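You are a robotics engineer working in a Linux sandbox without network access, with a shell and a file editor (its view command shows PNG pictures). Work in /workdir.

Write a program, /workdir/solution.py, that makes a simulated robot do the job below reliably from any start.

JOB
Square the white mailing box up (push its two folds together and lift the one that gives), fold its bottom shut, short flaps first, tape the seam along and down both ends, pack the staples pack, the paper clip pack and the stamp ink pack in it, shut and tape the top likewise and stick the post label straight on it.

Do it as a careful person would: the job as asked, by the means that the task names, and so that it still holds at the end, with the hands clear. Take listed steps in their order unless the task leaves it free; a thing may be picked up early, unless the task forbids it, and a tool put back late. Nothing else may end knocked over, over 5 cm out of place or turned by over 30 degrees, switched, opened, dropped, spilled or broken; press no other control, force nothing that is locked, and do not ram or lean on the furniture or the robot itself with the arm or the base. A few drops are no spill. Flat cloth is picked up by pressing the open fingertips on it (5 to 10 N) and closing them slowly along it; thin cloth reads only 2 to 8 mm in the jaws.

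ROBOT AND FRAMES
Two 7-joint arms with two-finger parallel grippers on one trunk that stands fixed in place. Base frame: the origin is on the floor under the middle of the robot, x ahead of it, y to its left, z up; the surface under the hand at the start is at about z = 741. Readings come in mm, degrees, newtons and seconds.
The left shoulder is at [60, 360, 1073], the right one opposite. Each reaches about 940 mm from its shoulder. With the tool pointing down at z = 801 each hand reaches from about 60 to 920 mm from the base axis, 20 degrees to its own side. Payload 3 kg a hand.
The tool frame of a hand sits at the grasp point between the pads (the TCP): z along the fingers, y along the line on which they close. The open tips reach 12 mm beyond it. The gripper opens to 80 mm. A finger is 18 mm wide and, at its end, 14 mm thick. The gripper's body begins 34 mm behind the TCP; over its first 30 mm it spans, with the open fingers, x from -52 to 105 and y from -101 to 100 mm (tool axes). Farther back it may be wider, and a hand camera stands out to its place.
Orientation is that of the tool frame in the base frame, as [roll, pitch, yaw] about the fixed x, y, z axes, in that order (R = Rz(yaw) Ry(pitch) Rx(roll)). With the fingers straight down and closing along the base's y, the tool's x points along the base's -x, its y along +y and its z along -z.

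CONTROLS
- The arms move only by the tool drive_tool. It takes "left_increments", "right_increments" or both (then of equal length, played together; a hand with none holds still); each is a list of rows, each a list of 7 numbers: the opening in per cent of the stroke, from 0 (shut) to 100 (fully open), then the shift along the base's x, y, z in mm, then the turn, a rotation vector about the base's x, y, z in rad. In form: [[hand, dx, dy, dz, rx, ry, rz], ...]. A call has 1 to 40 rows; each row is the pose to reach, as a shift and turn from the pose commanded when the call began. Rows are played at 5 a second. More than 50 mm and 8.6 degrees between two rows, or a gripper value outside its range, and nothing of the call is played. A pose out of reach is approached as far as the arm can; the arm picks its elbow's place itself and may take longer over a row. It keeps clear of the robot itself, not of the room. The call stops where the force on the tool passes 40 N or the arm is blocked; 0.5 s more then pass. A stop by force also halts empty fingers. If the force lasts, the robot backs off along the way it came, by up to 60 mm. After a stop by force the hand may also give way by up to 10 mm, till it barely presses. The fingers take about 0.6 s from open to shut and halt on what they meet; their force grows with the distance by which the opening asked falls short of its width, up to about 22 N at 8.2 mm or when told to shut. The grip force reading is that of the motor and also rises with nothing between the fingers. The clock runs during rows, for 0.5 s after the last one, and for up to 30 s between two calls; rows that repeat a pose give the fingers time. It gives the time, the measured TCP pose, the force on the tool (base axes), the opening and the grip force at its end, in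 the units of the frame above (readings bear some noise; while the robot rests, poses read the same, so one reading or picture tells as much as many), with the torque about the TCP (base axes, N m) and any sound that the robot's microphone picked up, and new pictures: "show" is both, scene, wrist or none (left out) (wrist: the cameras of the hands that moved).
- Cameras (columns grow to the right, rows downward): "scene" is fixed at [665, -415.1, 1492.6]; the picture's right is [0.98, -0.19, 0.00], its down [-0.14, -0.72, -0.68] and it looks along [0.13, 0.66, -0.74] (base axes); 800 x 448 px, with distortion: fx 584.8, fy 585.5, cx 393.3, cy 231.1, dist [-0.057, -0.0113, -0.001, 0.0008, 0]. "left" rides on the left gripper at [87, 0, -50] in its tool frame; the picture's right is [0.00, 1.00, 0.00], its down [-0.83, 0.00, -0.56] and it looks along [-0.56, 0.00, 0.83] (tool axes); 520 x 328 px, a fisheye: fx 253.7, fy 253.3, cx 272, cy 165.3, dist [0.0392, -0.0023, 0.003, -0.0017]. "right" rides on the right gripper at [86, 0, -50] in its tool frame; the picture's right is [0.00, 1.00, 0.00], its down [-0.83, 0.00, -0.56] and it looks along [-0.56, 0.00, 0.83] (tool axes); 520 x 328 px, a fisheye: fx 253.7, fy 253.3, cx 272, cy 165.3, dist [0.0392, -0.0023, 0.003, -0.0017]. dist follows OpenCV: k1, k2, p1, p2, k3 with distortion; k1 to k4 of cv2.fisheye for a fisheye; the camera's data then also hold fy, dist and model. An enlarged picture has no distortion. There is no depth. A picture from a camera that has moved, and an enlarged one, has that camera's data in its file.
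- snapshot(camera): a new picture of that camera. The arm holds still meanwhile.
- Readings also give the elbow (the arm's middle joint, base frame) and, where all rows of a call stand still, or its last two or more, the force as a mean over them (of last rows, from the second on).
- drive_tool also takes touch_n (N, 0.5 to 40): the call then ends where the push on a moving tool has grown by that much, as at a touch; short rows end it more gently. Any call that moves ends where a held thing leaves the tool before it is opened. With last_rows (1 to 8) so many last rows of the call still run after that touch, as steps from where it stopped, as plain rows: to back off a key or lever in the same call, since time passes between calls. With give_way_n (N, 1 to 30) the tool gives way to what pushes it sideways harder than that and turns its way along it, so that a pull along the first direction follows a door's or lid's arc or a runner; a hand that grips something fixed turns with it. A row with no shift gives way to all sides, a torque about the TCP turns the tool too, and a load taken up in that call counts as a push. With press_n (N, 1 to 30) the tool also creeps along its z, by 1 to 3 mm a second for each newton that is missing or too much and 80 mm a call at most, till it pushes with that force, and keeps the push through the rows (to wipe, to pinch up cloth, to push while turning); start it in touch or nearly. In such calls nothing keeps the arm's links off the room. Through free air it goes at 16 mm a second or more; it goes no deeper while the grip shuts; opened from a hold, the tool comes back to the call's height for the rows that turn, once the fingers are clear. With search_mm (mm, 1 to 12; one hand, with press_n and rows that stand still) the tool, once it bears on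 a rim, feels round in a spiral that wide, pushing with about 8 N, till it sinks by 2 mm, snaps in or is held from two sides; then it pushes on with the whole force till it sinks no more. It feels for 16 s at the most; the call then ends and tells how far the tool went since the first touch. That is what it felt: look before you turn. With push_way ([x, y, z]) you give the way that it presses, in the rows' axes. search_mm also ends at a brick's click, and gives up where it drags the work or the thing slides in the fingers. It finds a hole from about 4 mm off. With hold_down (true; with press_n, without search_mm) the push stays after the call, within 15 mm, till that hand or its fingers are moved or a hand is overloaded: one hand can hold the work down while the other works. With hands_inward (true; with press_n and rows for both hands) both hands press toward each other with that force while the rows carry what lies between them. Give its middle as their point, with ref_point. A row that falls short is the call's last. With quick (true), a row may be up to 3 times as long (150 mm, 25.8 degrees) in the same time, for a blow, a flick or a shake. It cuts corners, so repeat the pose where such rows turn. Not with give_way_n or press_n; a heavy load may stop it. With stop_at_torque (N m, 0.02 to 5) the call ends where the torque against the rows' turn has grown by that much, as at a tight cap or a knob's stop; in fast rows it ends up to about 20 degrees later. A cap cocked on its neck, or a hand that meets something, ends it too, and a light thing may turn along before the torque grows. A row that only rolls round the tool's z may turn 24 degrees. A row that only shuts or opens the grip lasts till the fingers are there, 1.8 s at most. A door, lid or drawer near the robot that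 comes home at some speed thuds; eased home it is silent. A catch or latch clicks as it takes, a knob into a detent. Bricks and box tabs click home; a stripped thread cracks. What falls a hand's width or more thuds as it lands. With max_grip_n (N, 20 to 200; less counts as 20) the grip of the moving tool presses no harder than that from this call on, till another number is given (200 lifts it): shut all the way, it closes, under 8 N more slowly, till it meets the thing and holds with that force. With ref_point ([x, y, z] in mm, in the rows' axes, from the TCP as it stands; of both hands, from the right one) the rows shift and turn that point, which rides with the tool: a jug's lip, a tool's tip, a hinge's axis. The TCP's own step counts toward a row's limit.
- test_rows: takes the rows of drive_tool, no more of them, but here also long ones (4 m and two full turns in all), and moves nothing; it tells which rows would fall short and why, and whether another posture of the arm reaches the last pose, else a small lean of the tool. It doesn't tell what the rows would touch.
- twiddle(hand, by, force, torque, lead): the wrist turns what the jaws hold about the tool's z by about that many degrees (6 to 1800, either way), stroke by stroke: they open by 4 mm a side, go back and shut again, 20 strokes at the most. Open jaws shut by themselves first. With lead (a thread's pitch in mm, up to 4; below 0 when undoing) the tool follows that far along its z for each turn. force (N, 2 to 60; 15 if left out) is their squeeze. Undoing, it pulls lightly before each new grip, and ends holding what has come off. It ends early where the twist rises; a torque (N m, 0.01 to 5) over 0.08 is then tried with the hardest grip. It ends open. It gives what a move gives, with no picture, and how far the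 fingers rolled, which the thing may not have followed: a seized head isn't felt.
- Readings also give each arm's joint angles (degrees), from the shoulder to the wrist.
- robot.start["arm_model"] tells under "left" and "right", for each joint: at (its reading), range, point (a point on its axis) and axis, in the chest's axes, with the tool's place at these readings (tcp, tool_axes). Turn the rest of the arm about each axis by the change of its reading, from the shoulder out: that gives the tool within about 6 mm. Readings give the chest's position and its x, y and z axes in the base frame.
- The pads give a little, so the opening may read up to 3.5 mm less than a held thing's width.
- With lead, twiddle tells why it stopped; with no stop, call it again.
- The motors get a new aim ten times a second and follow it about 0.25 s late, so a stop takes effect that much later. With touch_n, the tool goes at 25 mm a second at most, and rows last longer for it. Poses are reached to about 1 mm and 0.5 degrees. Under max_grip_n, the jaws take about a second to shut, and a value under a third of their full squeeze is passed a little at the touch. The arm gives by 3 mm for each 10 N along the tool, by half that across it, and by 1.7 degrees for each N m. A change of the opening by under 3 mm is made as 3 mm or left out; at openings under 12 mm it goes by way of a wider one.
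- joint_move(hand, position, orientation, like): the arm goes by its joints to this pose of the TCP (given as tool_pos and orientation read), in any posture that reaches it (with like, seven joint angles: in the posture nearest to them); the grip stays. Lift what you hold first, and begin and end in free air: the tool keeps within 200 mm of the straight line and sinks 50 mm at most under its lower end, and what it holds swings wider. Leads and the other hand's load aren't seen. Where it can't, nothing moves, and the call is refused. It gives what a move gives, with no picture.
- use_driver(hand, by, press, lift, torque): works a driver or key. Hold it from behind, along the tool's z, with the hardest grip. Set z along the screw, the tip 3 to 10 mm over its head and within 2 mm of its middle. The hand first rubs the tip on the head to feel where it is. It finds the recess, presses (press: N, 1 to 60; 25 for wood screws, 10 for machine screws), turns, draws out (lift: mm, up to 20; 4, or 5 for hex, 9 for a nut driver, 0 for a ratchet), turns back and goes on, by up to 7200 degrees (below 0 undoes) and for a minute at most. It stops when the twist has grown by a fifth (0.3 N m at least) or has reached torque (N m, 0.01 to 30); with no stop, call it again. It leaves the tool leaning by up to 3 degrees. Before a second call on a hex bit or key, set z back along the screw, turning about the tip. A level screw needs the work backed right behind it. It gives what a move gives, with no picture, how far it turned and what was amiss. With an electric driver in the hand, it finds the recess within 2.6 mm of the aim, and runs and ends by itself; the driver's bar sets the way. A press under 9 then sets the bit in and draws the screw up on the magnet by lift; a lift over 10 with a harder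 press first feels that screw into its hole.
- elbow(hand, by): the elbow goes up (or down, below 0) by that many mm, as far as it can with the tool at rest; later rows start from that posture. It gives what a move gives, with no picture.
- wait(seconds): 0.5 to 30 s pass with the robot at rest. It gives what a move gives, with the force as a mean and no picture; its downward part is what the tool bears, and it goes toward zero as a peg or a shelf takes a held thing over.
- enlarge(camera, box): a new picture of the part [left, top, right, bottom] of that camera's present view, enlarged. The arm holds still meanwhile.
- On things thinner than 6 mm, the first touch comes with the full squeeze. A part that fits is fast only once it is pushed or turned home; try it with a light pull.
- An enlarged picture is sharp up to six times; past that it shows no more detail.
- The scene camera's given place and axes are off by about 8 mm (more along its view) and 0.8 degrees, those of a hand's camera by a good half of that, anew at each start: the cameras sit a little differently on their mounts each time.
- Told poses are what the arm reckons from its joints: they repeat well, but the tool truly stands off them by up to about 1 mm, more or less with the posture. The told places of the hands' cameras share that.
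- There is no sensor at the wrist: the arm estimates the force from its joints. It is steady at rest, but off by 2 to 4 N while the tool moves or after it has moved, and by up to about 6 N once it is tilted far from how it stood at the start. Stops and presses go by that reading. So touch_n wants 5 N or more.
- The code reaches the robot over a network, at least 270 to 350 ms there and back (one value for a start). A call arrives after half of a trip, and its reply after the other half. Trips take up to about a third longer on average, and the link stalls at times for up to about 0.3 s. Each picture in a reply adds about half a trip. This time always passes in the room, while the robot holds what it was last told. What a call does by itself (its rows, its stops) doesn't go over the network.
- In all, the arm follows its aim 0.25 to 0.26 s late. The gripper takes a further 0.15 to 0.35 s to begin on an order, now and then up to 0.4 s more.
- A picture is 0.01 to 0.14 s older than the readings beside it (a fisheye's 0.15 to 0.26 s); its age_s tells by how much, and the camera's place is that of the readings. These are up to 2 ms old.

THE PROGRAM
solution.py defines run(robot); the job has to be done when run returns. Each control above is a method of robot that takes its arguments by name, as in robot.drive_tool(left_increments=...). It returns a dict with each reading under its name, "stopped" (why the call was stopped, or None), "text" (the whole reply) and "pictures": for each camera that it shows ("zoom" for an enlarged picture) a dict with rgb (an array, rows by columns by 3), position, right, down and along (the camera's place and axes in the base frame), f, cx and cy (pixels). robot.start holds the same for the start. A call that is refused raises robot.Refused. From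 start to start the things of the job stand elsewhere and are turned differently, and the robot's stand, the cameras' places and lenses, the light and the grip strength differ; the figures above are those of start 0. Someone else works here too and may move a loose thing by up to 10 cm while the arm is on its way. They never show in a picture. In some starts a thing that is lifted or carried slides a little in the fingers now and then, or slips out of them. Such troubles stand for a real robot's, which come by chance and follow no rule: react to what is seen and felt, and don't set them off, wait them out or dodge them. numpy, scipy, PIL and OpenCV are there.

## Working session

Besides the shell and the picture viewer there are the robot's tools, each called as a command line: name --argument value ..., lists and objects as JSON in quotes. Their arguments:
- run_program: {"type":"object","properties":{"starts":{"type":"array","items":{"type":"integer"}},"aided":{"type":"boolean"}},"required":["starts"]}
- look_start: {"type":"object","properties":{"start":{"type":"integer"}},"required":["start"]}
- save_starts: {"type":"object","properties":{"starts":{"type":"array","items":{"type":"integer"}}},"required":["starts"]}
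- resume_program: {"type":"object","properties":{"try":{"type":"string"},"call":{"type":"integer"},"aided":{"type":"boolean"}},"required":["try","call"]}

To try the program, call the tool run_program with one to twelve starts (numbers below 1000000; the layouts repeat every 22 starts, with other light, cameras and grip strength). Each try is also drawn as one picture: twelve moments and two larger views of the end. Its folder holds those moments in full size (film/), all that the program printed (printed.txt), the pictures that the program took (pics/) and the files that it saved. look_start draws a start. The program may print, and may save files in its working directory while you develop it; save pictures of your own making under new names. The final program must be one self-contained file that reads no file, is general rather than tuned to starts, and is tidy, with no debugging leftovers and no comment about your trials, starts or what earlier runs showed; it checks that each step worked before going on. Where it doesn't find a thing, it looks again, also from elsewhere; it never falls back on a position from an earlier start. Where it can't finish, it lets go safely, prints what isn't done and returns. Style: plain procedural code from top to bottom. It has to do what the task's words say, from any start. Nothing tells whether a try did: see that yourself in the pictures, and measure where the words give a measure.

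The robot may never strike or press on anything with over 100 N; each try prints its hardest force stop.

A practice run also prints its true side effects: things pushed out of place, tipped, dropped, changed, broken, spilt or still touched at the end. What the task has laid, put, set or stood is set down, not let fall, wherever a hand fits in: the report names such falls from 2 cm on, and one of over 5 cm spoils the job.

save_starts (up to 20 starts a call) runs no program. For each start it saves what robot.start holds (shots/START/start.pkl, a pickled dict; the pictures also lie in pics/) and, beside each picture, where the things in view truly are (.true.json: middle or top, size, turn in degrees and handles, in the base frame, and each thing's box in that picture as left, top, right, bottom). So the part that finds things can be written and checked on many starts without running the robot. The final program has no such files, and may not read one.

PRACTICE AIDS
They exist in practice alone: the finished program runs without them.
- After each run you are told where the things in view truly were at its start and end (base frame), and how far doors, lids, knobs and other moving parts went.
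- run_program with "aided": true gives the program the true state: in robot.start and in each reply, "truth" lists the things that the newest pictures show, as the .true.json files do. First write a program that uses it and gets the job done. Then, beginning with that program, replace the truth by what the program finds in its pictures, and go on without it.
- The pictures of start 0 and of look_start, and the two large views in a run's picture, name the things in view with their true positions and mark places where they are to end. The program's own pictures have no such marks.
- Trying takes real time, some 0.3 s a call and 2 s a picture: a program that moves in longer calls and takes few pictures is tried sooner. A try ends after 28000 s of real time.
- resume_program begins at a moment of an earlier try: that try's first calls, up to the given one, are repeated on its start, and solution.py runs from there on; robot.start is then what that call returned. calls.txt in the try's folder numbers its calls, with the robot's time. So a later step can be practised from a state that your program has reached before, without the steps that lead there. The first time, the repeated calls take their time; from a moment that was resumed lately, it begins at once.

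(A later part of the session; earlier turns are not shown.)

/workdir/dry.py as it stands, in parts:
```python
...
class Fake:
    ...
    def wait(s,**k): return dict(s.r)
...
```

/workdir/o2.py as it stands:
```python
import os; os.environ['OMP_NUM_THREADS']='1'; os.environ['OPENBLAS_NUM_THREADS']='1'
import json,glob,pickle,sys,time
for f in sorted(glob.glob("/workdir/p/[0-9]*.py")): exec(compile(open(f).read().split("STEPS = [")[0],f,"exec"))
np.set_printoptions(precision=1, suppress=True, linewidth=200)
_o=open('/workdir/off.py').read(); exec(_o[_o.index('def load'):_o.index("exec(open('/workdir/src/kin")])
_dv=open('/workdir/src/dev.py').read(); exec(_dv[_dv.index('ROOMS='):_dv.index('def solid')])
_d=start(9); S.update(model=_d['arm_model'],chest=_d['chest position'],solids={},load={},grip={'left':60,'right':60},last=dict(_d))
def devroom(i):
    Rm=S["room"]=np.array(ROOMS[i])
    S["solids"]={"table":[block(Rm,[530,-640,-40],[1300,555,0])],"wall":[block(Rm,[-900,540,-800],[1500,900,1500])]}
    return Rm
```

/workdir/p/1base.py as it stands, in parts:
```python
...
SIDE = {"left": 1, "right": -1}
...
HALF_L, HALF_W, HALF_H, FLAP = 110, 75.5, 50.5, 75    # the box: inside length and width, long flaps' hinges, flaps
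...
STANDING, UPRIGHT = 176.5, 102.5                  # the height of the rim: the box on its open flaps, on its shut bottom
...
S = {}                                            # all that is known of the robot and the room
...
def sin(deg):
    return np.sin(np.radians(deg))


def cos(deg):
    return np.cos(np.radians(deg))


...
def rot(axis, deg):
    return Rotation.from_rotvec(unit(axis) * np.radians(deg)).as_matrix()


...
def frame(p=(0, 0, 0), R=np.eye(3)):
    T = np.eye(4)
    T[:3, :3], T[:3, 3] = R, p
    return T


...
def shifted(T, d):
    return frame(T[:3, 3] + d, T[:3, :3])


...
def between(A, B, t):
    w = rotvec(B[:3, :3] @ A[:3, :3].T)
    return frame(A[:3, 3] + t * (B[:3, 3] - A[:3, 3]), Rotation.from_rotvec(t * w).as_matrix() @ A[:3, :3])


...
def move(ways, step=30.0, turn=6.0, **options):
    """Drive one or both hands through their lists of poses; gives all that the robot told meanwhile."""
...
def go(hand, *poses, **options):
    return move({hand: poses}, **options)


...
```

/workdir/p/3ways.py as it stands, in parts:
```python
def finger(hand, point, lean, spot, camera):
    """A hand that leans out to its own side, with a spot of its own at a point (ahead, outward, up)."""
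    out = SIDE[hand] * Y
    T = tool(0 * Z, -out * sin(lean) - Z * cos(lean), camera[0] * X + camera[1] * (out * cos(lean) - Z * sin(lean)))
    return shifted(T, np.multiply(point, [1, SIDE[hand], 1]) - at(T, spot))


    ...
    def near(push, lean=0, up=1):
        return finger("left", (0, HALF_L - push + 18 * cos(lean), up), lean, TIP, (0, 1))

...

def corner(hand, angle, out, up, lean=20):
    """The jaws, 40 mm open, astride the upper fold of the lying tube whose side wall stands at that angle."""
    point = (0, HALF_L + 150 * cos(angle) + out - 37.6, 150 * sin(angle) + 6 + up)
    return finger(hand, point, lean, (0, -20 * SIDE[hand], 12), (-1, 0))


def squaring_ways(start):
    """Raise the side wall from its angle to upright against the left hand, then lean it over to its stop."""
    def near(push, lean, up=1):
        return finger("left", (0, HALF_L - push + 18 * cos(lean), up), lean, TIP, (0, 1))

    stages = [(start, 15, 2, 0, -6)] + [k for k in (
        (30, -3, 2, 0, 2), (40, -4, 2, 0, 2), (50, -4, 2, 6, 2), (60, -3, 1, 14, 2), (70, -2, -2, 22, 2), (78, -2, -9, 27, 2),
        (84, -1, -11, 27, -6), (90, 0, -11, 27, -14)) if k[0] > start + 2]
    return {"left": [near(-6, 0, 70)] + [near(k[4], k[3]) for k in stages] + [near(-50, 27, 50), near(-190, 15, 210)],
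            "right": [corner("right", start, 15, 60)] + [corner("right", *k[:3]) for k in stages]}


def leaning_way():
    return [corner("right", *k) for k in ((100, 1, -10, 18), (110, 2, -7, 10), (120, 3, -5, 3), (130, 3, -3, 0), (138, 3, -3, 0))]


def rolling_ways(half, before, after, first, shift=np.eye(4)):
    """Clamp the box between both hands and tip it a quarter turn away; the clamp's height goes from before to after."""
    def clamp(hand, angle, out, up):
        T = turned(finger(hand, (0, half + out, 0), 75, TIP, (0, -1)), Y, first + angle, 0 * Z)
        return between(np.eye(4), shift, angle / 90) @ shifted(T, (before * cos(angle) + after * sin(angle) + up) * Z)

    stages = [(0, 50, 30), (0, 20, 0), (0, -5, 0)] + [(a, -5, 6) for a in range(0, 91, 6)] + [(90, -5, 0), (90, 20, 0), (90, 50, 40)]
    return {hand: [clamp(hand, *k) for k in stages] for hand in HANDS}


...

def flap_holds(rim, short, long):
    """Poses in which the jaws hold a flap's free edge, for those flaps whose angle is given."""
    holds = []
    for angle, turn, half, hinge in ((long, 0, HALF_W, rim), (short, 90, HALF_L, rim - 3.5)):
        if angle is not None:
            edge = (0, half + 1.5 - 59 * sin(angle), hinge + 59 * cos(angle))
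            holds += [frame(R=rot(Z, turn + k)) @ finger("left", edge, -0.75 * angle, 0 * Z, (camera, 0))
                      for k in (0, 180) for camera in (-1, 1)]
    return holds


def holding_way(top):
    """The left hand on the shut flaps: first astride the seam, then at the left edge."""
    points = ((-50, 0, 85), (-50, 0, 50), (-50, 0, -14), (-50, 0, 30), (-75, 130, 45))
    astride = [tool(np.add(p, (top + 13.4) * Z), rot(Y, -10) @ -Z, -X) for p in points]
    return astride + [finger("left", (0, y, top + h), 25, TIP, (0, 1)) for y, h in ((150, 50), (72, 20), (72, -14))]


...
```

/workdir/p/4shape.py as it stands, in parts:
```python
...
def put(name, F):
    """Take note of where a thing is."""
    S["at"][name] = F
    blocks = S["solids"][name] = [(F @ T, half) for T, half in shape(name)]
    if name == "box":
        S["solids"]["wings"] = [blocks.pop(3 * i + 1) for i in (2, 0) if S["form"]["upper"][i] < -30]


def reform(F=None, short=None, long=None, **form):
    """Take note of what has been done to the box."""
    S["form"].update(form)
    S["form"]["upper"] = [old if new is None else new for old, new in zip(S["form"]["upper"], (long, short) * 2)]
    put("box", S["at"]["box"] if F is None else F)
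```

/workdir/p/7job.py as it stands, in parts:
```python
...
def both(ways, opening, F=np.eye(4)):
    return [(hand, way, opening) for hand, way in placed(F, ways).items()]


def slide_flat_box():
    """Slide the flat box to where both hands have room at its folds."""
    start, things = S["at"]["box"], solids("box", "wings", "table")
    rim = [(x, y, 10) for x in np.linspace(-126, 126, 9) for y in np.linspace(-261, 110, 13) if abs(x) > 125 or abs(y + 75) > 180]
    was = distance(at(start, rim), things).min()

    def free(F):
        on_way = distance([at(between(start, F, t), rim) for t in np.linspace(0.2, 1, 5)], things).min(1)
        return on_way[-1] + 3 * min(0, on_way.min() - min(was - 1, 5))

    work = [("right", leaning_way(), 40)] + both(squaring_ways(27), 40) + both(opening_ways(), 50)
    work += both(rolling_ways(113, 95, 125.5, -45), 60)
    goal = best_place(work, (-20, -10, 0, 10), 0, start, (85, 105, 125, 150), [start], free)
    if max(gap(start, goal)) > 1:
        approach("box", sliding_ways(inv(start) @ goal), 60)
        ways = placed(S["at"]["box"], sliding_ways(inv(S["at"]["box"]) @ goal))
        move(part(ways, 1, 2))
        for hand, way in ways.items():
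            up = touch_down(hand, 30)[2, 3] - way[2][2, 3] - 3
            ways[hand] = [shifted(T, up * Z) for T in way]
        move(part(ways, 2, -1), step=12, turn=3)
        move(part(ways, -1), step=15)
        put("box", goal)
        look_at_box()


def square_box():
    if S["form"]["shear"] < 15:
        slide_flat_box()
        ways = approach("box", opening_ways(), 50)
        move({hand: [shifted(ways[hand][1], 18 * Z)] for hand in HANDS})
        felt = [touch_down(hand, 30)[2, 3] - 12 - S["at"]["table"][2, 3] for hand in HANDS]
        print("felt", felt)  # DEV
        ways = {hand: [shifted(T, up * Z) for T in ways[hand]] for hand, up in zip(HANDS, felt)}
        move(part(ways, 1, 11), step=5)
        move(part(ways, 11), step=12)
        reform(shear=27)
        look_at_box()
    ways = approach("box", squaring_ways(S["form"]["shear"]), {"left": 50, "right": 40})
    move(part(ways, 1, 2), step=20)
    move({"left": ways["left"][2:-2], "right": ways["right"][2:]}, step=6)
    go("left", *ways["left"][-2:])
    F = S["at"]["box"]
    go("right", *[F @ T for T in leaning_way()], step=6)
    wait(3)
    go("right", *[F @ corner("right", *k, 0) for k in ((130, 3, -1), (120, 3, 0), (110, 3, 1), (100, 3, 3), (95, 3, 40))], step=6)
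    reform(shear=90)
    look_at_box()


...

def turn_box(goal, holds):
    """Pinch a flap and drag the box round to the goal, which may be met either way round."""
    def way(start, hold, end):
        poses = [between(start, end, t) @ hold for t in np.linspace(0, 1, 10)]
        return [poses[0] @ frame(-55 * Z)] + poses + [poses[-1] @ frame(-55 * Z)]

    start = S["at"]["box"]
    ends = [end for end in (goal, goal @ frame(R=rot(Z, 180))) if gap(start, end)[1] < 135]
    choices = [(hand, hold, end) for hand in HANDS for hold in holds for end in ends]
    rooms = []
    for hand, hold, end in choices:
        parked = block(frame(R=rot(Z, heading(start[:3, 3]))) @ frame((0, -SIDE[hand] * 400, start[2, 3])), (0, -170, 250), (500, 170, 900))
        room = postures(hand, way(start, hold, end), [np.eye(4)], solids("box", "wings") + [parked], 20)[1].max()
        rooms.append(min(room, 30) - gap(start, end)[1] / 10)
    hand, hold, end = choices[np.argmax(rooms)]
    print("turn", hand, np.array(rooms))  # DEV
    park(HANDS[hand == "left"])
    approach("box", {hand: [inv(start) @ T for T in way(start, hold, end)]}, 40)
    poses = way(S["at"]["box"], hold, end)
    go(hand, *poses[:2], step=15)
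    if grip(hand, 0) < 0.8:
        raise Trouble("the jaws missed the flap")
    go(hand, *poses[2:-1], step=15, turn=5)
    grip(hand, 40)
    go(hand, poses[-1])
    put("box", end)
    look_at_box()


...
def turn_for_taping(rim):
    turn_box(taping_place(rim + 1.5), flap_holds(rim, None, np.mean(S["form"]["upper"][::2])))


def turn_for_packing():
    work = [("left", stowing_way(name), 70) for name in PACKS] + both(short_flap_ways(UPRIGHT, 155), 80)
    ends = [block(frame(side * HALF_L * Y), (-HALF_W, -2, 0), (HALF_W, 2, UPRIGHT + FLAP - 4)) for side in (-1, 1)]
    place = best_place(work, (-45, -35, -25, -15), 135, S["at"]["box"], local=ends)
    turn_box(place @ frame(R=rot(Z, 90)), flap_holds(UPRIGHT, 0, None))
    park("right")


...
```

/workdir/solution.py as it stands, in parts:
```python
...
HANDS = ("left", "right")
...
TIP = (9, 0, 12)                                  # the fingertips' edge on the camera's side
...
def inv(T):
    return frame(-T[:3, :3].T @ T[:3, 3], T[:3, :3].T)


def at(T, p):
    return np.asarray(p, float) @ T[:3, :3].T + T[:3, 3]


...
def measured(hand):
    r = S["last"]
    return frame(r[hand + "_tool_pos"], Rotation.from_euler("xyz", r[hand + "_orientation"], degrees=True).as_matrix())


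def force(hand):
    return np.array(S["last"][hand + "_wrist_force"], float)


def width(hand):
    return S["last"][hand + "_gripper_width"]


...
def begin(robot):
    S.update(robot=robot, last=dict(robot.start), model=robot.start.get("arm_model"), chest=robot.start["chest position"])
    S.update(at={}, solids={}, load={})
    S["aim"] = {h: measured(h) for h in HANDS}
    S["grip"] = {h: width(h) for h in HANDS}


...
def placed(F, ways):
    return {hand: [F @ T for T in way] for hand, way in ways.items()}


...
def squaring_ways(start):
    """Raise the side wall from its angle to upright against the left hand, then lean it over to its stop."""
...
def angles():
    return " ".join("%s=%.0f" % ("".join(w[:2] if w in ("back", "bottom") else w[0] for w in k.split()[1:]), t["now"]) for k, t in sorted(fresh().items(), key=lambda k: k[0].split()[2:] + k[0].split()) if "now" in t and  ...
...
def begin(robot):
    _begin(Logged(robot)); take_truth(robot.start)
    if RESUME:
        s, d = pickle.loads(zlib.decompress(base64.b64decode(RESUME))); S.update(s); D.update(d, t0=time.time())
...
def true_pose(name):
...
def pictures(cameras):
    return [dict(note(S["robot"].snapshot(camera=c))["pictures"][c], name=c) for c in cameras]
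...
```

```bash
cd /workdir && python3 - <<'E'
s=open('/workdir/p/3ways.py').read()
a=s.index("def flap_holds"); b=s.index("def holding_way")
s=s[:a]+'''def flap_holds(rim, side, angle):
    """For both turns of the hand: the jaws come over the free edge of the flap on that side and bring it upright."""
    half, hinge = (HALF_L, rim - 3.5) if side % 2 else (HALF_W, rim)
    wall, slope = frame(R=rot(Z, 90 * side + 180)), 0.85 * angle
    return [[wall @ finger("left", (0, half + 1.5 - r * sin(a), hinge + r * cos(a)), -a, 0 * Z, (camera, 0))
             for a, r in ((slope, 110), (slope, 60), (slope * 2 / 3, 60), (slope / 3, 60), (0, 60))] for camera in (-1, 1)]


'''+s[b:]
a=s.index("def leaning_way"); b=s.index("def rolling_ways"); s=s[:a]+s[b:]
s=s.replace('''    return {"left": [near(-6, 0, 70)]''','''    over = ((100, 1, -10, 18), (110, 2, -7, 10), (120, 3, -5, 3), (130, 3, -3, 0), (138, 3, -3, 0),
            (130, 3, -1, 0), (120, 3, 0, 0), (110, 3, 1, 0), (100, 3, 3, 0), (95, 3, 45, 0))
    return {"left": [near(-6, 0, 70)]''').replace('''[corner("right", *k[:3]) for k in stages]}''','''[corner("right", *k[:3]) for k in stages] + [corner("right", *k) for k in over]}''')
s=s.replace('corner("right", ','corner(').replace("def corner(hand, ","def corner(").replace('return finger(hand, point, lean, (0, -20 * SIDE[hand], 12), (-1, 0))','return finger("right", point, lean, (0, 20, 12), (-1, 0))').replace('"""The jaws, 40 mm open','"""The right jaws, 40 mm open')
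open('/workdir/p/3ways.py','w').write(s)
s=open('/workdir/p/7job.py').read()
s=s.replace('[("right", leaning_way(), 40)] + both(sq','both(sq')
a=s.index('    move({"left": ways["left"][2:-2]'); b=s.index("    reform(shear=90)")
s=s[:a]+'''    move({"left": ways["left"][2:-2], "right": ways["right"][2:-10]}, step=6)
    go("left", *ways["left"][-2:])
    go("right", *ways["right"][-10:-5], step=6)
    wait(3)
    go("right", *ways["right"][-5:], step=6)
'''+s[b:]
s=s.replace('''def turn_box(goal, holds):
    """Pinch a flap and drag the box round to the goal, which may be met either way round."""
    def way(start, hold, end):
        poses = [between(start, end, t) @ hold for t in np.linspace(0, 1, 10)]
        return [poses[0] @ frame(-55 * Z)] + poses + [poses[-1] @ frame(-55 * Z)]

    start = S["at"]["box"]
''','''def turn_box(goal, rim, sides):
    """Pinch the flap of one of those sides and drag the box round to the goal, which may be met either way round."""
    def way(start, hold, end):
        drag = [between(start, end, t) @ hold[-1] for t in np.linspace(0.1, 1, 10)]
        return [start @ T for T in hold] + drag + [shifted(drag[-1], 55 * Z)]

    start = S["at"]["box"]
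    holds = [hold for side in sides for hold in flap_holds(rim, side, S["form"]["upper"][side])]
''').replace("for T in way(start, hold, end)]}, 40)","for T in way(start, hold, end)]}, 50)")
s=s.replace('flap_holds(rim, None, np.mean(S["form"]["upper"][::2])))','rim, (0, 2))').replace('flap_holds(UPRIGHT, 0, None))','UPRIGHT, (1, 3))')
s=s.replace('''    put("box", end)
''','''    reform(end, long=0.75 * np.mean(S["form"]["upper"][::2]))
''')
open('/workdir/p/7job.py','w').write(s)
E
python3 b.py truth && python3 dry.py 7 10 15 0 2>/dev/null;  grep -h "^turn" /tmp/dry10.txt /tmp/dry0.txt /tmp/dry15.txt /tmp/dry7.txt| cut -c1-150 | awk 'NR%3==0'
```

```text
 7 step 17 room 11 {} []
10 step 17 room 14 {} []
15 step 17 room 14 {} []
 0 step 17 room 14 {} []
turn right [ -67.9  -69.9  -65.5 -152.5   -0.4  -93.5   -5.5   -1.8 -330.7 -257.  -412.5 -365.9  -17.8   20.   -17.8 -130.2]
turn right [ -49.1  -53.5  -51.2 -158.9   -1.8 -140.3   -6.5   -4.5 -165.8 -193.1 -158.  -127.3  -12.1    5.9  -12.1 -191.1]
turn right [-307.4 -404.6 -387.7 -308.9   19.7 -124.1   16.7   18.7   -1.9  -10.    19.6   14.9   23.3   18.7   23.3  -83.8]
turn right [-354.9 -359.  -352.2 -356.3   22.8 -131.2   16.4   19.    -5.5  -26.7    9.1    5.    23.    19.    23.   -78. ]
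```

run_program --starts '[9]' --aided true

```text
start 9: the program ran to its end; ended at 164 s after 95 calls; force stops 1, the hardest at 41 N; side effects: ct box right is still touched; ct box back is still touched; ct box left is still touched; picture: runs/053_start9/film.png
truly, at the start (base frame, mm): white mailing box middle [712.0, 3.0, 740.0], turned -101.0 degrees; staples pack middle [779.0, 320.0, 764.0], turned -85.0 degrees; white mailing box inside top [669.0, 11.0, 817.0], turned -101.0 degrees; paper clip pack middle [869.0, 321.0, 762.0], turned -95.0 degrees; stamp ink pack middle [826.0, 226.0, 765.0], turned -1.0 degrees; post label middle [850.0, -333.0, 814.0], turned -92.0 degrees; white mailing box back bottom flap middle [597.0, -127.0, 750.0], turned to 0.0 degrees (shut 90.0, open 0.0); white mailing box back wall middle [684.0, -144.0, 750.0], turned to 178.0 degrees (shut 90.0, open 0.0); red tape gun middle [636.0, -424.0, 768.0], turned -84.0 degrees; white mailing box back top flap middle [771.0, -161.0, 750.0], turned to 0.0 degrees (shut 90.0, open 0.0); white mailing box left bottom flap middle [636.0, 54.0, 747.0], turned to 0.0 degrees (shut 90.0, open 0.0); white mailing box front bottom flap middle [625.0, 20.0, 740.0], turned to 0.0 degrees (shut 90.0, open 0.0); label feeder middle [883.0, -334.0, 776.0], turned -92.0 degrees; white mailing box left wall middle [719.0, 37.0, 747.0], turned to 2.0 degrees (shut 90.0, open 0.0); order board middle [825.0, 281.0, 743.0], turned -89.0 degrees
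truly, at the end (base frame, mm): white mailing box middle [627.0, 61.0, 740.0], turned -75.0 degrees; staples pack middle [779.0, 320.0, 764.0], turned -85.0 degrees; paper clip pack middle [869.0, 321.0, 762.0], turned -95.0 degrees; stamp ink pack middle [826.0, 226.0, 765.0], turned -1.0 degrees; post label middle [850.0, -333.0, 814.0], turned -92.0 degrees; white mailing box left wall middle [600.0, 161.0, 817.0], turned to 83.5 degrees (shut 90.0, open 0.0); white mailing box right wall middle [659.0, -55.0, 817.0], turned to 83.5 degrees (shut 90.0, open 0.0); white mailing box back wall middle [632.0, 45.0, 893.0], turned to 96.5 degrees (shut 90.0, open 0.0); white mailing box left bottom flap middle [518.0, 138.0, 817.0], turned to 0.3 degrees (shut 90.0, open 0.0); white mailing box left top flap middle [682.0, 183.0, 817.0], turned to 0.0 degrees (shut 90.0, open 0.0); white mailing box right top flap middle [741.0, -32.0, 817.0], turned to -0.0 degrees (shut 90.0, open 0.0); white mailing box right bottom flap middle [577.0, -77.0, 817.0], turned to -0.1 degrees (shut 90.0, open 0.0); white mailing box back top flap middle [717.0, 68.0, 893.0], turned to 0.0 degrees (shut 90.0, open 0.0); white mailing box back bottom flap middle [546.0, 21.0, 893.0], turned to 0.5 degrees (shut 90.0, open 0.0); white mailing box front bottom flap middle [542.0, 37.0, 741.0], turned to 0.1 degrees (shut 90.0, open 0.0); white mailing box front top flap middle [713.0, 85.0, 741.0], turned to 0.1 degrees (shut 90.0, open 0.0)
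truly, parts that move: white mailing box back bottom flap turns from 90 (shut) to 0 (open) degrees: 0 at the start, 0 to 0.5 on the way, 0.5 at the end; white mailing box back wall turns from 90 (shut) to 0 (open) degrees: 178 at the start, 96.2 to 178 on the way, 96.5 at the end; white mailing box back top flap turns from 90 (shut) to 0 (open) degrees: 0 at the start, 0 to 0 on the way, 0 at the end; white mailing box left bottom flap turns from 90 (shut) to 0 (open) degrees: 0 at the start, 0 to 0.4 on the way, 0.3 at the end; white mailing box front bottom flap turns from 90 (shut) to 0 (open) degrees: 0 at the start, 0 to 0.1 on the way, 0.1 at the end; white mailing box left wall turns from 90 (shut) to 0 (open) degrees: 2 at the start, 2 to 83.8 on the way, 83.5 at the end; white mailing box front top flap turns from 90 (shut) to 0 (open) degrees: 0 at the start, 0 to 0.1 on the way, 0.1 at the end; white mailing box right bottom flap turns from 90 (shut) to 0 (open) degrees: -0 at the start, -0.1 to -0 on the way, -0.1 at the end
== 0 look round call 0 clock 0 real 0 cpu 0
== 1 square the box call 32 clock 44 real 31 cpu 1
place [ 105.  -513.6    0. ] 15.0 room 25 clear 26
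  check box off [0.5 3.3] 0.0 
  locate box off [ 4. -5.] -0.5 baw=178
  check box off [ 0. -0.] 0.0 
felt [np.float64(-0.10000000000002274), np.float64(0.0)]
  locate box off [-0.3 -1. ] 0.0 baw=155 lw=25
  check box off [ 0. -0.] 0.0 
  ! 92 drive_tool stopped in row 35 (right hand): the force on the tool passed its limit at 41 N (the readings are from after the stop); the commanded pose is now the measured one
Stopped: stopped in row 35 (right hand): the force on the tool passed its limit at 41 N (the readings are from after the stop); the commanded pose is now the measured one
Not done: square the box; stand it bottom up; fold the bottom's short flaps; turn it for taping; fold the bottom's long flaps; tape the bottom; turn it over; spread the top's long flaps; turn it for packing; pack the staples pack; pack the paper clip pack; pack the stamp ink pack; fold the top's short flaps; turn it back for taping; fold the top's long flaps; tape the top; stick the label on
  File "solution.py", line 1058, in run
    step(*arguments)
    ~~~~^^^^^^^^^^^^
  File "solution.py", line 679, in square_box
    move({"left": ways["left"][2:-2], "right": ways["right"][2:-10]}, step=6)
    ~~~~^^^^^^^^^^^^^^^^^^^^^^^^^^^^^^^^^^^^^^^^^^^^^^^^^^^^^^^^^^^^^^^^^^^^^
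  File "solution.py", line 147, in move

at call 92 L [592.7 187.1 754.7] F[ 1.4  2.9 -0.2] w49.9 R [657.2 -45.9 909.9] F[ 0.3 -1.4  3.7] w40.2 stopped in row 35 (right hand): the force on the tool passed its limit at 41 N (the readings are from after the stop); the commanded pose is now the measured one
baw=96 lw=84 rw=84
```

```bash
cd /workdir && cut -c1-170 runs/018*/printed.txt; tail -12 runs/053*/calls.txt; tail -4 runs/053*/log.txt; python3 tile.py -c 3 -w 560 -3:
```

```text
in FL [-24.7   2.5] FR [21.4  4.5] 0 ltf=0 baw=178 lw=2 R [267.4   0.9] C [258.5   8.7] [713.0, 4.0, 740.0] -101.0 
72 FL [-2.8 -2.5] FR [3.2 1.1] -0 baw=104.1 lw=75.9 R [165.  134.8] C [152.8 148.7] [712.0, 1.0, 745.0] -101.0 
back FL [-0.7 -0.8] FR [-1.5  0.5] =0 baw=152.5 lw=27.5 R [274.9  46.1] C [245.5  72.7] [711.0, 1.0, 740.0] -101.0 
V FL [ 0.3 -0.4] FR [-1.4  1.5] =0 baw=152.5 lw=27.5 R [239.2  70.4] C [245.5  72.7] [711.0, 1.0, 740.0] -101.0 
78 FL [-5.6 -4.1] FR [ 7.6 20.4] =-0 baw=99.9 lw=80.1 R [122.1 147. ] C [140.4 149.7] [712.0, 2.0, 743.0] -101.0 
90 FL [-3.9 -2.1] FR [ 2.9 20.1] =-0 baw=88.9 lw=91.1 R [ 92.1 149.3] C [107.7 152.7] [713.0, 2.0, 740.0] -101.0 
left off FL [ 0.8 -1.4] FR [ 0.4 19.1] =-0 baw=88.4 lw=91.6 R [ 90.3 148.9] C [106.7 152.7] [713.0, 2.0, 740.0] -101.0 
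120 FL [ 0.2 -1.6] FR [-0.7  5.4] =0 baw=58.1 lw=121.9 R [ 18.7 132.5] C [ 32.7 129.7] [711.0, 1.0, 740.0] -101.0 
145 FL [ 0.5 -1.5] FR [11.6 35.6] rtf=-0 baw=45 lw=135 R [-26.8 111.8] C [-11.9 108.7] [719.0, 18.0, 740.0] -101.0 
95 FL [ 0.5 -1.3] FR [-0.7  0.8] f=0 baw=92.3 lw=87.7 R [ 82.9 185.5] C [118.3 152.7] [711.0, 0.0, 740.0] -101.0 
84 145.5 s drive_tool
85 147.0 s drive_tool
86 149.1 s joint_move
87 150.2 s drive_tool
88 150.6 s snapshot
89 151.2 s snapshot
90 151.8 s snapshot
91 153.7 s drive_tool
92 161.7 s drive_tool
93 162.1 s snapshot
94 162.7 s snapshot
95 163.2 s snapshot
73 travel left [ 27.2   2.2  -3.7 120.2   3.3  54.6 -41.1] room 49
76 travel right [ 36.6   0.6 -14.4 122.2   3.3  54.1 -40.9] room 52
82 travel left [ 38.5  27.9 -18.6 123.3  16.7  31.2 -67.5] room 31
85 travel right [ 11.   33.5   0.9 101.3  26.   49.4 -21.1] room 56
/workdir/runs/053_start9 3
```

View /workdir/v/a.png

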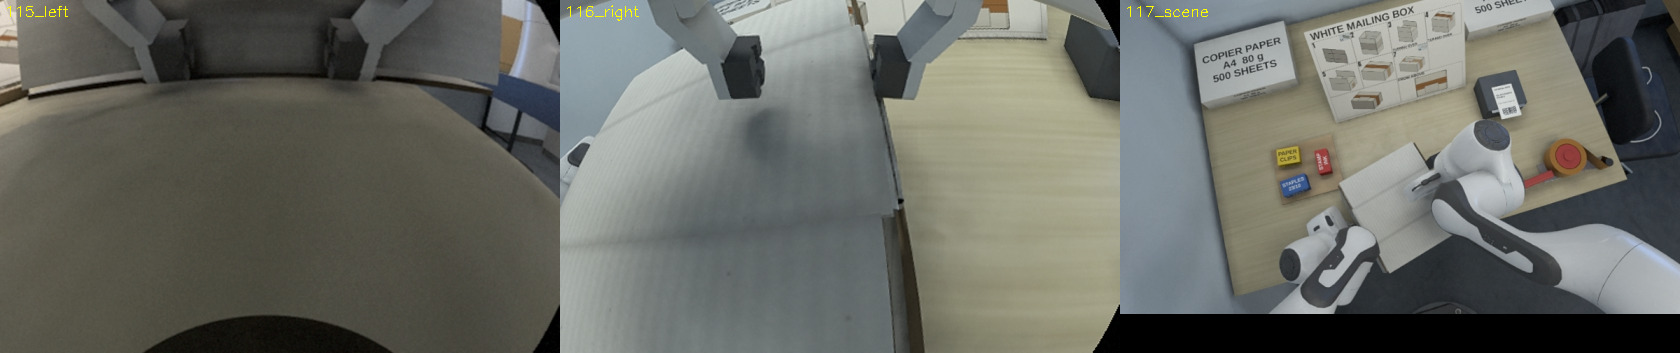

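```bash
cd /workdir && cat > x.py <<'E'


def run(robot):
    begin(robot); pictures(["left","right"]); F=true_pose("box")
    ways=placed(F,squaring_ways(25))
    for l,r in zip(ways["left"][2:-2],ways["right"][2:-10]):
        move({"left":[l],"right":[r]},step=6); pictures(["right"])
        print(angles(),"FL",force("left")@F[:3,:3],"FR",force("right")@F[:3,:3],"cmd",at(inv(F)@r,(0,20,12)),"is",at(inv(F)@measured("right"),(0,20,12)),"L",at(inv(F)@l,TIP),at(inv(F)@measured("left"),TIP))
E
python3 b.py truth 53 1 && cat x.py >> solution.py
```

```text
resume 053_start9 call 32
```

resume_program --try "053_start9" --call 91 --aided true

```text
start 9: the program crashed; ended at 156 s after 3 calls; force stops 1, the hardest at 52 N; side effects: none; picture: runs/054_start9/film.png
truly, at the start (base frame, mm): white mailing box middle [712.0, 3.0, 740.0], turned -101.0 degrees; staples pack middle [779.0, 320.0, 764.0], turned -85.0 degrees; white mailing box inside top [669.0, 11.0, 817.0], turned -101.0 degrees; paper clip pack middle [869.0, 321.0, 762.0], turned -95.0 degrees; stamp ink pack middle [826.0, 226.0, 765.0], turned -1.0 degrees; post label middle [850.0, -333.0, 814.0], turned -92.0 degrees; white mailing box back bottom flap middle [597.0, -127.0, 750.0], turned to 0.0 degrees (shut 90.0, open 0.0); white mailing box back wall middle [684.0, -144.0, 750.0], turned to 178.0 degrees (shut 90.0, open 0.0); red tape gun middle [636.0, -424.0, 768.0], turned -84.0 degrees; white mailing box back top flap middle [771.0, -161.0, 750.0], turned to 0.0 degrees (shut 90.0, open 0.0); white mailing box left bottom flap middle [636.0, 54.0, 747.0], turned to 0.0 degrees (shut 90.0, open 0.0); white mailing box front bottom flap middle [625.0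, 20.0, 740.0], turned to 0.0 degrees (shut 90.0, open 0.0); label feeder middle [883.0, -334.0, 776.0], turned -92.0 degrees; white mailing box left wall middle [719.0, 37.0, 747.0], turned to 2.0 degrees (shut 90.0, open 0.0); order board middle [825.0, 281.0, 743.0], turned -89.0 degrees
truly, at the end (base frame, mm): white mailing box middle [627.0, 55.0, 740.0], turned -75.0 degrees; staples pack middle [779.0, 320.0, 764.0], turned -85.0 degrees; white mailing box inside top [584.0, 43.0, 817.0], turned -75.0 degrees; paper clip pack middle [869.0, 321.0, 762.0], turned -95.0 degrees; stamp ink pack middle [826.0, 226.0, 765.0], turned -1.0 degrees; post label middle [850.0, -333.0, 814.0], turned -92.0 degrees; white mailing box right wall middle [673.0, -118.0, 772.0], turned to 24.7 degrees (shut 90.0, open 0.0); white mailing box left wall middle [616.0, 96.0, 775.0], turned to 24.7 degrees (shut 90.0, open 0.0); white mailing box back wall middle [662.0, -77.0, 807.0], turned to 155.3 degrees (shut 90.0, open 0.0); white mailing box right top flap middle [755.0, -96.0, 772.0], turned to -0.0 degrees (shut 90.0, open 0.0); white mailing box right bottom flap middle [591.0, -140.0, 772.0], turned to -0.1 degrees (shut 90.0, open 0.0); white mailing box left top flap middle [698.0, 118.0, 775.0], turned to 0.0 degrees (shut 90.0, open 0.0); white mailing box left bottom flap middle [534.0, 74.0, 775.0], turned to 0.3 degrees (shut 90.0, open 0.0); white mailing box back top flap middle [748.0, -54.0, 807.0], turned to 0.0 degrees (shut 90.0, open 0.0); white mailing box back bottom flap middle [576.0, -100.0, 807.0], turned to 0.5 degrees (shut 90.0, open 0.0); white mailing box front top flap middle [713.0, 78.0, 740.0], turned to 0.0 degrees (shut 90.0, open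 0.0)
truly, parts that move: white mailing box back bottom flap turns from 90 (shut) to 0 (open) degrees: 0 at the start, 0 to 0.5 on the way, 0.5 at the end; white mailing box back wall turns from 90 (shut) to 0 (open) degrees: 178 at the start, 104.4 to 178 on the way, 155.3 at the end; white mailing box back top flap turns from 90 (shut) to 0 (open) degrees: 0 at the start, 0 to 0 on the way, 0 at the end; white mailing box left bottom flap turns from 90 (shut) to 0 (open) degrees: 0 at the start, 0 to 0.4 on the way, 0.3 at the end; white mailing box front bottom flap turns from 90 (shut) to 0 (open) degrees: 0 at the start, 0 to 0.1 on the way, 0.1 at the end; white mailing box left wall turns from 90 (shut) to 0 (open) degrees: 2 at the start, 2 to 75.6 on the way, 24.7 at the end; white mailing box front top flap turns from 90 (shut) to 0 (open) degrees: 0 at the start, 0 to 0 on the way, 0 at the end; white mailing box left top flap turns from 90 (shut) to 0 (open) degrees: 0 at the start, 0 to 0 on the way, 0 at the end
  ! 35 drive_tool stopped in row 3 (left hand): the force on the tool passed its limit at 52 N (the readings are from after the stop); the commanded pose is now the measured one
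Traceback (most recent call last):
  File "solution.py", line 1070, in run
    move({"left":[l],"right":[r]},step=6); pictures(["right"])
    ~~~~^^^^^^^^^^^^^^^^^^^^^^^^^^^^^^^^^
  File "solution.py", line 147, in move
    raise Trouble(reply["stopped"] or "a hand fell short of its way")
<run_path>.Trouble: stopped in row 3 (left hand): the force on the tool passed its limit at 52 N (the readings are from after the stop); the commanded pose is now the measured one
```

```bash
cd /workdir && sed -i 's/begin(robot); pictures/begin(robot); sync(); pictures/' x.py && cat >> p/dev.py <<'E'
def sync():
    S["aim"] = {h: measured(h) for h in HANDS}; S["grip"] = {h: width(h) for h in HANDS}
E
python3 b.py truth 53 1 && cat x.py >> solution.py
```

```text
resume 053_start9 call 32
```

resume_program --try "053_start9" --call 91 --aided true

```text
start 9: the program ran to its end; ended at 174 s after 18 calls; force stops 0; side effects: ct box right is still touched; ct box left is still touched; picture: runs/055_start9/film.png
truly, at the start (base frame, mm): white mailing box middle [712.0, 3.0, 740.0], turned -101.0 degrees; staples pack middle [779.0, 320.0, 764.0], turned -85.0 degrees; white mailing box inside top [669.0, 11.0, 817.0], turned -101.0 degrees; paper clip pack middle [869.0, 321.0, 762.0], turned -95.0 degrees; stamp ink pack middle [826.0, 226.0, 765.0], turned -1.0 degrees; post label middle [850.0, -333.0, 814.0], turned -92.0 degrees; white mailing box back bottom flap middle [597.0, -127.0, 750.0], turned to 0.0 degrees (shut 90.0, open 0.0); white mailing box back wall middle [684.0, -144.0, 750.0], turned to 178.0 degrees (shut 90.0, open 0.0); red tape gun middle [636.0, -424.0, 768.0], turned -84.0 degrees; white mailing box back top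 flap middle [771.0, -161.0, 750.0], turned to 0.0 degrees (shut 90.0, open 0.0); white mailing box left bottom flap middle [636.0, 54.0, 747.0], turned to 0.0 degrees (shut 90.0, open 0.0); white mailing box front bottom flap middle [625.0, 20.0, 740.0], turned to 0.0 degrees (shut 90.0, open 0.0); label feeder middle [883.0, -334.0, 776.0], turned -92.0 degrees; white mailing box left wall middle [719.0, 37.0, 747.0], turned to 2.0 degrees (shut 90.0, open 0.0); order board middle [825.0, 281.0, 743.0], turned -89.0 degrees
truly, at the end (base frame, mm): white mailing box middle [627.0, 57.0, 745.0], turned -74.0 degrees; staples pack middle [779.0, 320.0, 764.0], turned -85.0 degrees; paper clip pack middle [869.0, 321.0, 762.0], turned -95.0 degrees; stamp ink pack middle [826.0, 226.0, 765.0], turned -1.0 degrees; post label middle [850.0, -333.0, 814.0], turned -92.0 degrees; white mailing box left wall middle [597.0, 163.0, 826.0], turned to 91.6 degrees (shut 90.0, open 0.0); white mailing box right wall middle [658.0, -52.0, 817.0], turned to 91.6 degrees (shut 90.0, open 0.0); white mailing box back wall middle [628.0, 55.0, 898.0], turned to 88.4 degrees (shut 90.0, open 0.0); white mailing box left top flap middle [678.0, 187.0, 826.0], turned to 0.0 degrees (shut 90.0, open 0.0); white mailing box left bottom flap middle [515.0, 140.0, 826.0], turned to 0.3 degrees (shut 90.0, open 0.0); white mailing box right top flap middle [740.0, -28.0, 817.0], turned to -0.0 degrees (shut 90.0, open 0.0); white mailing box right bottom flap middle [576.0, -75.0, 817.0], turned to -0.1 degrees (shut 90.0, open 0.0); white mailing box back top flap middle [713.0, 80.0, 898.0], turned to 0.0 degrees (shut 90.0, open 0.0); white mailing box back bottom flap middle [542.0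, 31.0, 898.0], turned to 0.5 degrees (shut 90.0, open 0.0); white mailing box front top flap middle [713.0, 81.0, 745.0], turned to 0.0 degrees (shut 90.0, open 0.0); white mailing box front bottom flap middle [542.0, 32.0, 745.0], turned to 0.1 degrees (shut 90.0, open 0.0)
truly, parts that move: white mailing box back bottom flap turns from 90 (shut) to 0 (open) degrees: 0 at the start, 0 to 0.5 on the way, 0.5 at the end; white mailing box back wall turns from 90 (shut) to 0 (open) degrees: 178 at the start, 88.4 to 178 on the way, 88.4 at the end; white mailing box back top flap turns from 90 (shut) to 0 (open) degrees: 0 at the start, 0 to 0 on the way, 0 at the end; white mailing box left bottom flap turns from 90 (shut) to 0 (open) degrees: 0 at the start, 0 to 0.3 on the way, 0.3 at the end; white mailing box front bottom flap turns from 90 (shut) to 0 (open) degrees: 0 at the start, 0 to 0.1 on the way, 0.1 at the end; white mailing box left wall turns from 90 (shut) to 0 (open) degrees: 2 at the start, 2 to 91.6 on the way, 91.6 at the end; white mailing box right wall turns from 90 (shut) to 0 (open) degrees: 24.9 at the start, 24.9 to 91.6 on the way, 91.6 at the end; white mailing box right top flap turns from 90 (shut) to 0 (open) degrees: -0 at the start, -0 to -0 on the way, -0 at the end
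baw=152 lw=28 rw=28 FL [-0.6  9.4 -0.7] FR [ 0.2 -7.   3.8] cmd [   0.  -199.3   83. ] is [   1.2 -204.1   85.7] L [  0. 126.   1.] [  0.5 129.7  -0.1]
baw=141 lw=39 rw=39 FL [-0.5 10.3 -0.8] FR [-0.  -9.7  8.3] cmd [  -0.  -183.3  104.4] is [   1.5 -189.4  108.4] L [  0. 126.   1.] [  0.4 130.2  -0.1]
baw=130 lw=50 rw=50 FL [ 2.4  8.1 -0.8] FR [-0.1 -8.5  9.1] cmd [  -0.  -164.8  122.9] is [   1.8 -170.5  128.8] L [  0.  125.9   1. ] [ -0.  129.9  -0.1]
baw=120 lw=60 rw=60 FL [ 0.5  6.6 -0.8] FR [-1.3 -8.9 13.1] cmd [  -0.  -144.4  136.9] is [   1.9 -150.   143.7] L [  0.  125.5   1. ] [  0.2 129.3  -0.1]
baw=109 lw=71 rw=71 FL [ 0.6  7.9 -0.7] FR [-3.1 -8.2 17.1] cmd [  -0.  -121.7  145. ] is [   1.7 -126.8  155.3] L [  0.  124.7   1. ] [  0.1 127.9   0.1]
baw=101 lw=79 rw=79 FL [ 1.2  6.8 -0.9] FR [ -7.9 -11.3  32.7] cmd [  -0.  -101.6  143.7] is [   2.4 -108.5  161.2] L [  0. 124.   1.] [  0.1 127.2   0.5]
baw=95 lw=85 rw=85 FL [ 1.1  4.7 -0.6] FR [-6.4 -8.3 35.5] cmd [  0.  -87.1 144.2] is [  2.7 -92.  164.3] L [  0. 132.   1.] [ -0.  134.1   0.6]
baw=88 lw=92 rw=92 FL [ 1.1  2.6 -0.7] FR [-7.2 -3.4 39.1] cmd [ -0.  -72.4 145. ] is [  2.8 -75.3 165.8] L [  0. 140.   1.] [ -0.4 142.1   0.8]
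```

```bash
cd /workdir && python3 - <<'E'
s=open('/workdir/p/3ways.py').read()
s=s.replace("stages = [(start, 15, 2, 0, -6)] + [k for k in (","stages = [(start, 15, -4, 0, -6), (start, 0, -3, 0, 1)] + [k for k in (")
s=s.replace("(30, -3, 2, 0, 2), (40, -4, 2, 0, 2), (50, -4, 2, 6, 2), (60, -3, 1, 14, 2), (70, -2, -2, 22, 2), (78, -2, -9, 27, 2),\n        (84, -1, -11, 27, -6), (90, 0, -11, 27, -14)) if k[0] > start + 2]","(30, -3, 1, 0, 2), (40, -4, 2, 0, 2), (50, -4, 2, 6, 2), (60, -3, 1, 14, 2), (70, -2, -2, 22, 2), (78, -2, -7, 27, 2),\n        (84, -1, -9, 27, -6), (90, 0, -9, 27, -14)) if k[0] > start + 2]").replace("(100, 1, -10, 18), (110, 2, -7, 10)","(100, 1, -9, 18), (110, 2, -7, 10)")
open('/workdir/p/3ways.py','w').write(s)
E
python3 b.py truth 53 1
```

```text
resume 053_start9 call 32
```

resume_program --try "053_start9" --call 32 --aided true

```text
start 9: the program ran to its end; ended at 551 s after 245 calls; force stops 0; side effects: none; picture: runs/056_start9/film.png
truly, at the start (base frame, mm): white mailing box middle [712.0, 3.0, 740.0], turned -101.0 degrees; staples pack middle [779.0, 320.0, 764.0], turned -85.0 degrees; white mailing box inside top [669.0, 11.0, 817.0], turned -101.0 degrees; paper clip pack middle [869.0, 321.0, 762.0], turned -95.0 degrees; stamp ink pack middle [826.0, 226.0, 765.0], turned -1.0 degrees; post label middle [850.0, -333.0, 814.0], turned -92.0 degrees; white mailing box back bottom flap middle [597.0, -127.0, 750.0], turned to 0.0 degrees (shut 90.0, open 0.0); white mailing box back wall middle [684.0, -144.0, 750.0], turned to 178.0 degrees (shut 90.0, open 0.0); red tape gun middle [636.0, -424.0, 768.0], turned -84.0 degrees; white mailing box back top flap middle [771.0, -161.0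, 750.0], turned to 0.0 degrees (shut 90.0, open 0.0); white mailing box left bottom flap middle [636.0, 54.0, 747.0], turned to 0.0 degrees (shut 90.0, open 0.0); white mailing box front bottom flap middle [625.0, 20.0, 740.0], turned to 0.0 degrees (shut 90.0, open 0.0); label feeder middle [883.0, -334.0, 776.0], turned -92.0 degrees; white mailing box left wall middle [719.0, 37.0, 747.0], turned to 2.0 degrees (shut 90.0, open 0.0); order board middle [825.0, 281.0, 743.0], turned -89.0 degrees
truly, at the end (base frame, mm): staples pack middle [779.0, 320.0, 764.0], turned -85.0 degrees; white mailing box inside top [296.0, -143.0, 77.0], turned -165.0 degrees; paper clip pack middle [869.0, 321.0, 762.0], turned -95.0 degrees; stamp ink pack middle [826.0, 226.0, 765.0], turned -1.0 degrees; post label middle [850.0, -333.0, 814.0], turned -92.0 degrees; red tape gun middle [636.0, -431.0, 768.0], turned -84.0 degrees
truly, parts that move: white mailing box back bottom flap turns from 90 (shut) to 0 (open) degrees: 0 at the start, 0 to 90.4 on the way, 90.4 at the end; white mailing box back wall turns from 90 (shut) to 0 (open) degrees: 178 at the start, 45 to 178 on the way, 92.6 at the end; white mailing box back top flap turns from 90 (shut) to 0 (open) degrees: 0 at the start, -0.2 to 0.6 on the way, 0.4 at the end; white mailing box left bottom flap turns from 90 (shut) to 0 (open) degrees: 0 at the start, 0 to 152.7 on the way, 92.6 at the end; white mailing box front bottom flap turns from 90 (shut) to 0 (open) degrees: 0 at the start, 0 to 90.4 on the way, 90.4 at the end; white mailing box left wall turns from 90 (shut) to 0 (open) degrees: 2 at the start, 2 to 135 on the way, 87.4 at the end; white mailing box front top flap turns from 90 (shut)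 to 0 (open) degrees: 0 at the start, 0 to 0.6 on the way, 0.4 at the end; white mailing box left top flap turns from 90 (shut) to 0 (open) degrees: 0 at the start, 0 to 0 on the way, 0 at the end
rip
  ! 235 drive_tool heard: snap, thud
 gun cmd [-40.  -0. 184.] is [-40.7  -0.6 183.5] F [2.2 1.1 0. ] FL [0.5 0.5 0.4] w 22.1 
 gun cmd [-103.    0.  185.] is [-103.1    0.4  185.2] F [ 1.9  1.9 -0.5] FL [0.1 0.7 0.3] w 22.1 
 gun cmd [-113.    0.  186.] is [-112.4    0.9  186.5] F [ 1.2  1.6 -0.6] FL [0.  0.7 0.6] w 22.1 
 gun cmd [-116.5    0.   186.3] is [-117.8    0.   186.6] F [1.3 1.6 0.7] FL [ 0.   0.2 -0.1] w 22.1 
 gun cmd [-120.1   -0.   185.1] is [-119.2    0.1  186. ] F [1.7 1.8 0.4] FL [-0.2  0.2  0. ] w 22.1 
 gun cmd [-121.3    0.   181.4] is [-122.6   -0.4  181.2] F [1.4 1.4 0.1] FL [-0.1  0.3  0. ] w 22.1 
 gun cmd [-120.    0.  178.] is [-121.1   -1.   178.3] F [0.9 1.1 1. ] FL [-0.1  0.2 -0.1] w 22.1 
 gun cmd [-119.   -0.  122.] is [-119.3   -0.5  121.7] F [1.  1.7 0.2] FL [-0.6  0.4  0.4] w 22.1 
 gun cmd [-119.    0.  122.] is [-118.8   -0.4  123.2] F [ 0.4  2.3 -1.1] FL [-1.2  0.7  0.7] w 22.1 
 gun cmd [-119.   -0.  122.] is [-118.1    0.8  122.2] F [ 0.3  1.8 -0.1] FL [-0.8  0.5  0.5] w 22.1 
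 gun cmd [-119.    0.  122.] is [-118.4    1.   122.9] F [ 1.1  1.6 -1.3] FL [-0.7  0.3  0.7] w 22.1 
 gun cmd [-119.    0.  122.] is [-118.8   -0.2  122.2] F [2.1 1.5 0.1] FL [-0.8  0.   0.4] w 22.1 
  locate box off [352.9 124.3] 12.0 
== 7 turn it over call 269 clock 539 real 428 cpu 18
travel left [-39.8  13.   86.5 174.  164.   71.  -57.4] room -25
Stopped: the left arm cannot reach its work
Not done: turn it over; spread the top's long flaps; turn it for packing; pack the staples pack; pack the paper clip pack; pack the stamp ink pack; fold the top's short flaps; turn it back for taping; fold the top's long flaps; tape the top; stick the label on
  File "solution.py", line 1060, in run
    step(*arguments)
    ~~~~^^^^^^^^^^^^
  File "solution.py", line 822, in turn_box_over
    roll(78.5, 126, 114, -45, facing, goal @ frame(23 * X))
    ~~~~^^^^^^^^^^^^^^^^^^^^^^^^^^^^^^^^^^^^^^^^^^^^^^^^^^^
  File "solution.py", line 690, in roll
    approach("box", rolling_ways(half, before, after, first, inv(base(S["at"]["box"])) @ goal), 60, base)
    ~~~~~~~~^^^^^^^^^^^^^^^^^^^^^^^^^^^^^^^^^^^^^^^^^^^^^^^^^^^^^^^^^^^^^^^^^^^^^^^^^^^^^^^^^^^^^^^^^^^^^
  File "solution.py", line 607, in approach
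    travel(hand, placed(before, ways)[hand], i == 0)
    ~~~~~~^^^^^^^^^^^^^^^^^^^^^^^^^^^^^^^^^^^^^^^^^^
  File "solution.py", line 352, in travel

at call 274 L [ 554.   165.3 1123.6] F[0.3 0.4 0.2] w60.0 R [ 328.6 -247.8  891.2] F[1.6 1.9 4.4] w60.0
```

```bash
cd /workdir && head -36 runs/056*/printed.txt | cut -c1-190; ls runs/056*/pics | grep png | tail -16 | tr '\n' ' '; python3 tile.py -c 4 -w 420 -14:-6
```

```text
== 1 square the box call 32 clock 45 real 0 cpu 0
place [ 105.  -513.6    0. ] 15.0 room 25 clear 26
  check box off [-0.  0.] -0.0 
  locate box off [ 8.4 -4.1] -1.5 baw=178
  check box off [0. 0.] -0.0 
felt [np.float64(-0.2999999999999545), np.float64(0.10000000000002274)]
  locate box off [-1.2 -0.7] -0.0 baw=155 lw=25 rw=25
  check box off [0. 0.] -0.0 
  locate box off [ 0.2 -3.2] -0.0 baw=90 lw=90 rw=90
== 2 stand it bottom up call 105 clock 192 real 127 cpu 5
place [ 120.  -513.6    0. ] 15.0 room 25 clear 29
  check box off [ 0. -0.] -0.0 
  locate box off [-0.4 -1.6] 0.6 baw=90 lw=90 rw=90
== 3 fold the bottom's short flaps call 137 clock 251 real 169 cpu 9
  check box off [0. 0.] 0.0 
  locate box off [0. 0.] 0.0 lbof=93 rbof=92 baw=90 lw=90 rw=90
== 4 turn it for taping call 159 clock 298 real 203 cpu 10
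place [ 120.  -543.6    0. ] 3.0 room 25 clear 28
turn left [  19.7   22.3    6.3   -8.6    8.4   -5.7   19.7   22.3 -156.4    4.1    1.9    4.6   19.7   22.3  -22.8   22.3]
  check box off [0. 0.] 0.0 
  locate box off [ 2.9 -0.1] 0.3 lbof=93 rbof=92 baw=93 lw=87 rw=87
== 5 fold the bottom's long flaps call 179 clock 335 real 234 cpu 15
  check box off [0. 0.] -0.0 
  locate box off [ 0.4 -1. ] -0.0 babof=53 fbof=53 lbof=93 rbof=92 baw=93 lw=87 rw=87
== 6 tape the bottom call 206 clock 409 real 290 cpu 16
  locate tape gun off [0. 0.] -0.0 
  check tape gun off [0. 0.] -0.0 
  check box off [-0.  0.] -0.0 
 gun cmd [119.   0. 120.] is [126.2  -1.5 119.9] F [ 5.9  2.2 -0.9] FL [-5.1  2.5 25.7] w 22.1 
 gun cmd [ 36.  -0. 184.] is [ 51.5  -2.3 185.8] F [10.7  1.4  6.4] FL [-5.   2.6 25.4] w 29.8 heard: rip, rip, rip
  ! 235 drive_tool heard: snap, thud
 gun cmd [-40.  -0. 184.] is [-40.7  -0.6 183.5] F [2.2 1.1 0. ] FL [0.5 0.5 0.4] w 22.1 
 gun cmd [-103.    0.  185.] is [-103.1    0.4  185.2] F [ 1.9  1.9 -0.5] FL [0.1 0.7 0.3] w 22.1 
 gun cmd [-113.    0.  186.] is [-112.4    0.9  186.5] F [ 1.2  1.6 -0.6] FL [0.  0.7 0.6] w 22.1 
 gun cmd [-116.5    0.   186.3] is [-117.8    0.   186.6] F [1.3 1.6 0.7] FL [ 0.   0.2 -0.1] w 22.1 
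 gun cmd [-120.1   -0.   185.1] is [-119.2    0.1  186. ] F [1.7 1.8 0.4] FL [-0.2  0.2  0. ] w 22.1 
236_left.png 237_right.png 238_scene.png 241_right.png 242_scene.png 247_right.png 248_scene.png 255_left.png 256_scene.png 263_right.png 302_left.png 303_right.png 304_scene.png 310_left.png 311_right.png 312_scene.png /workdir/runs/056_start9 8
```

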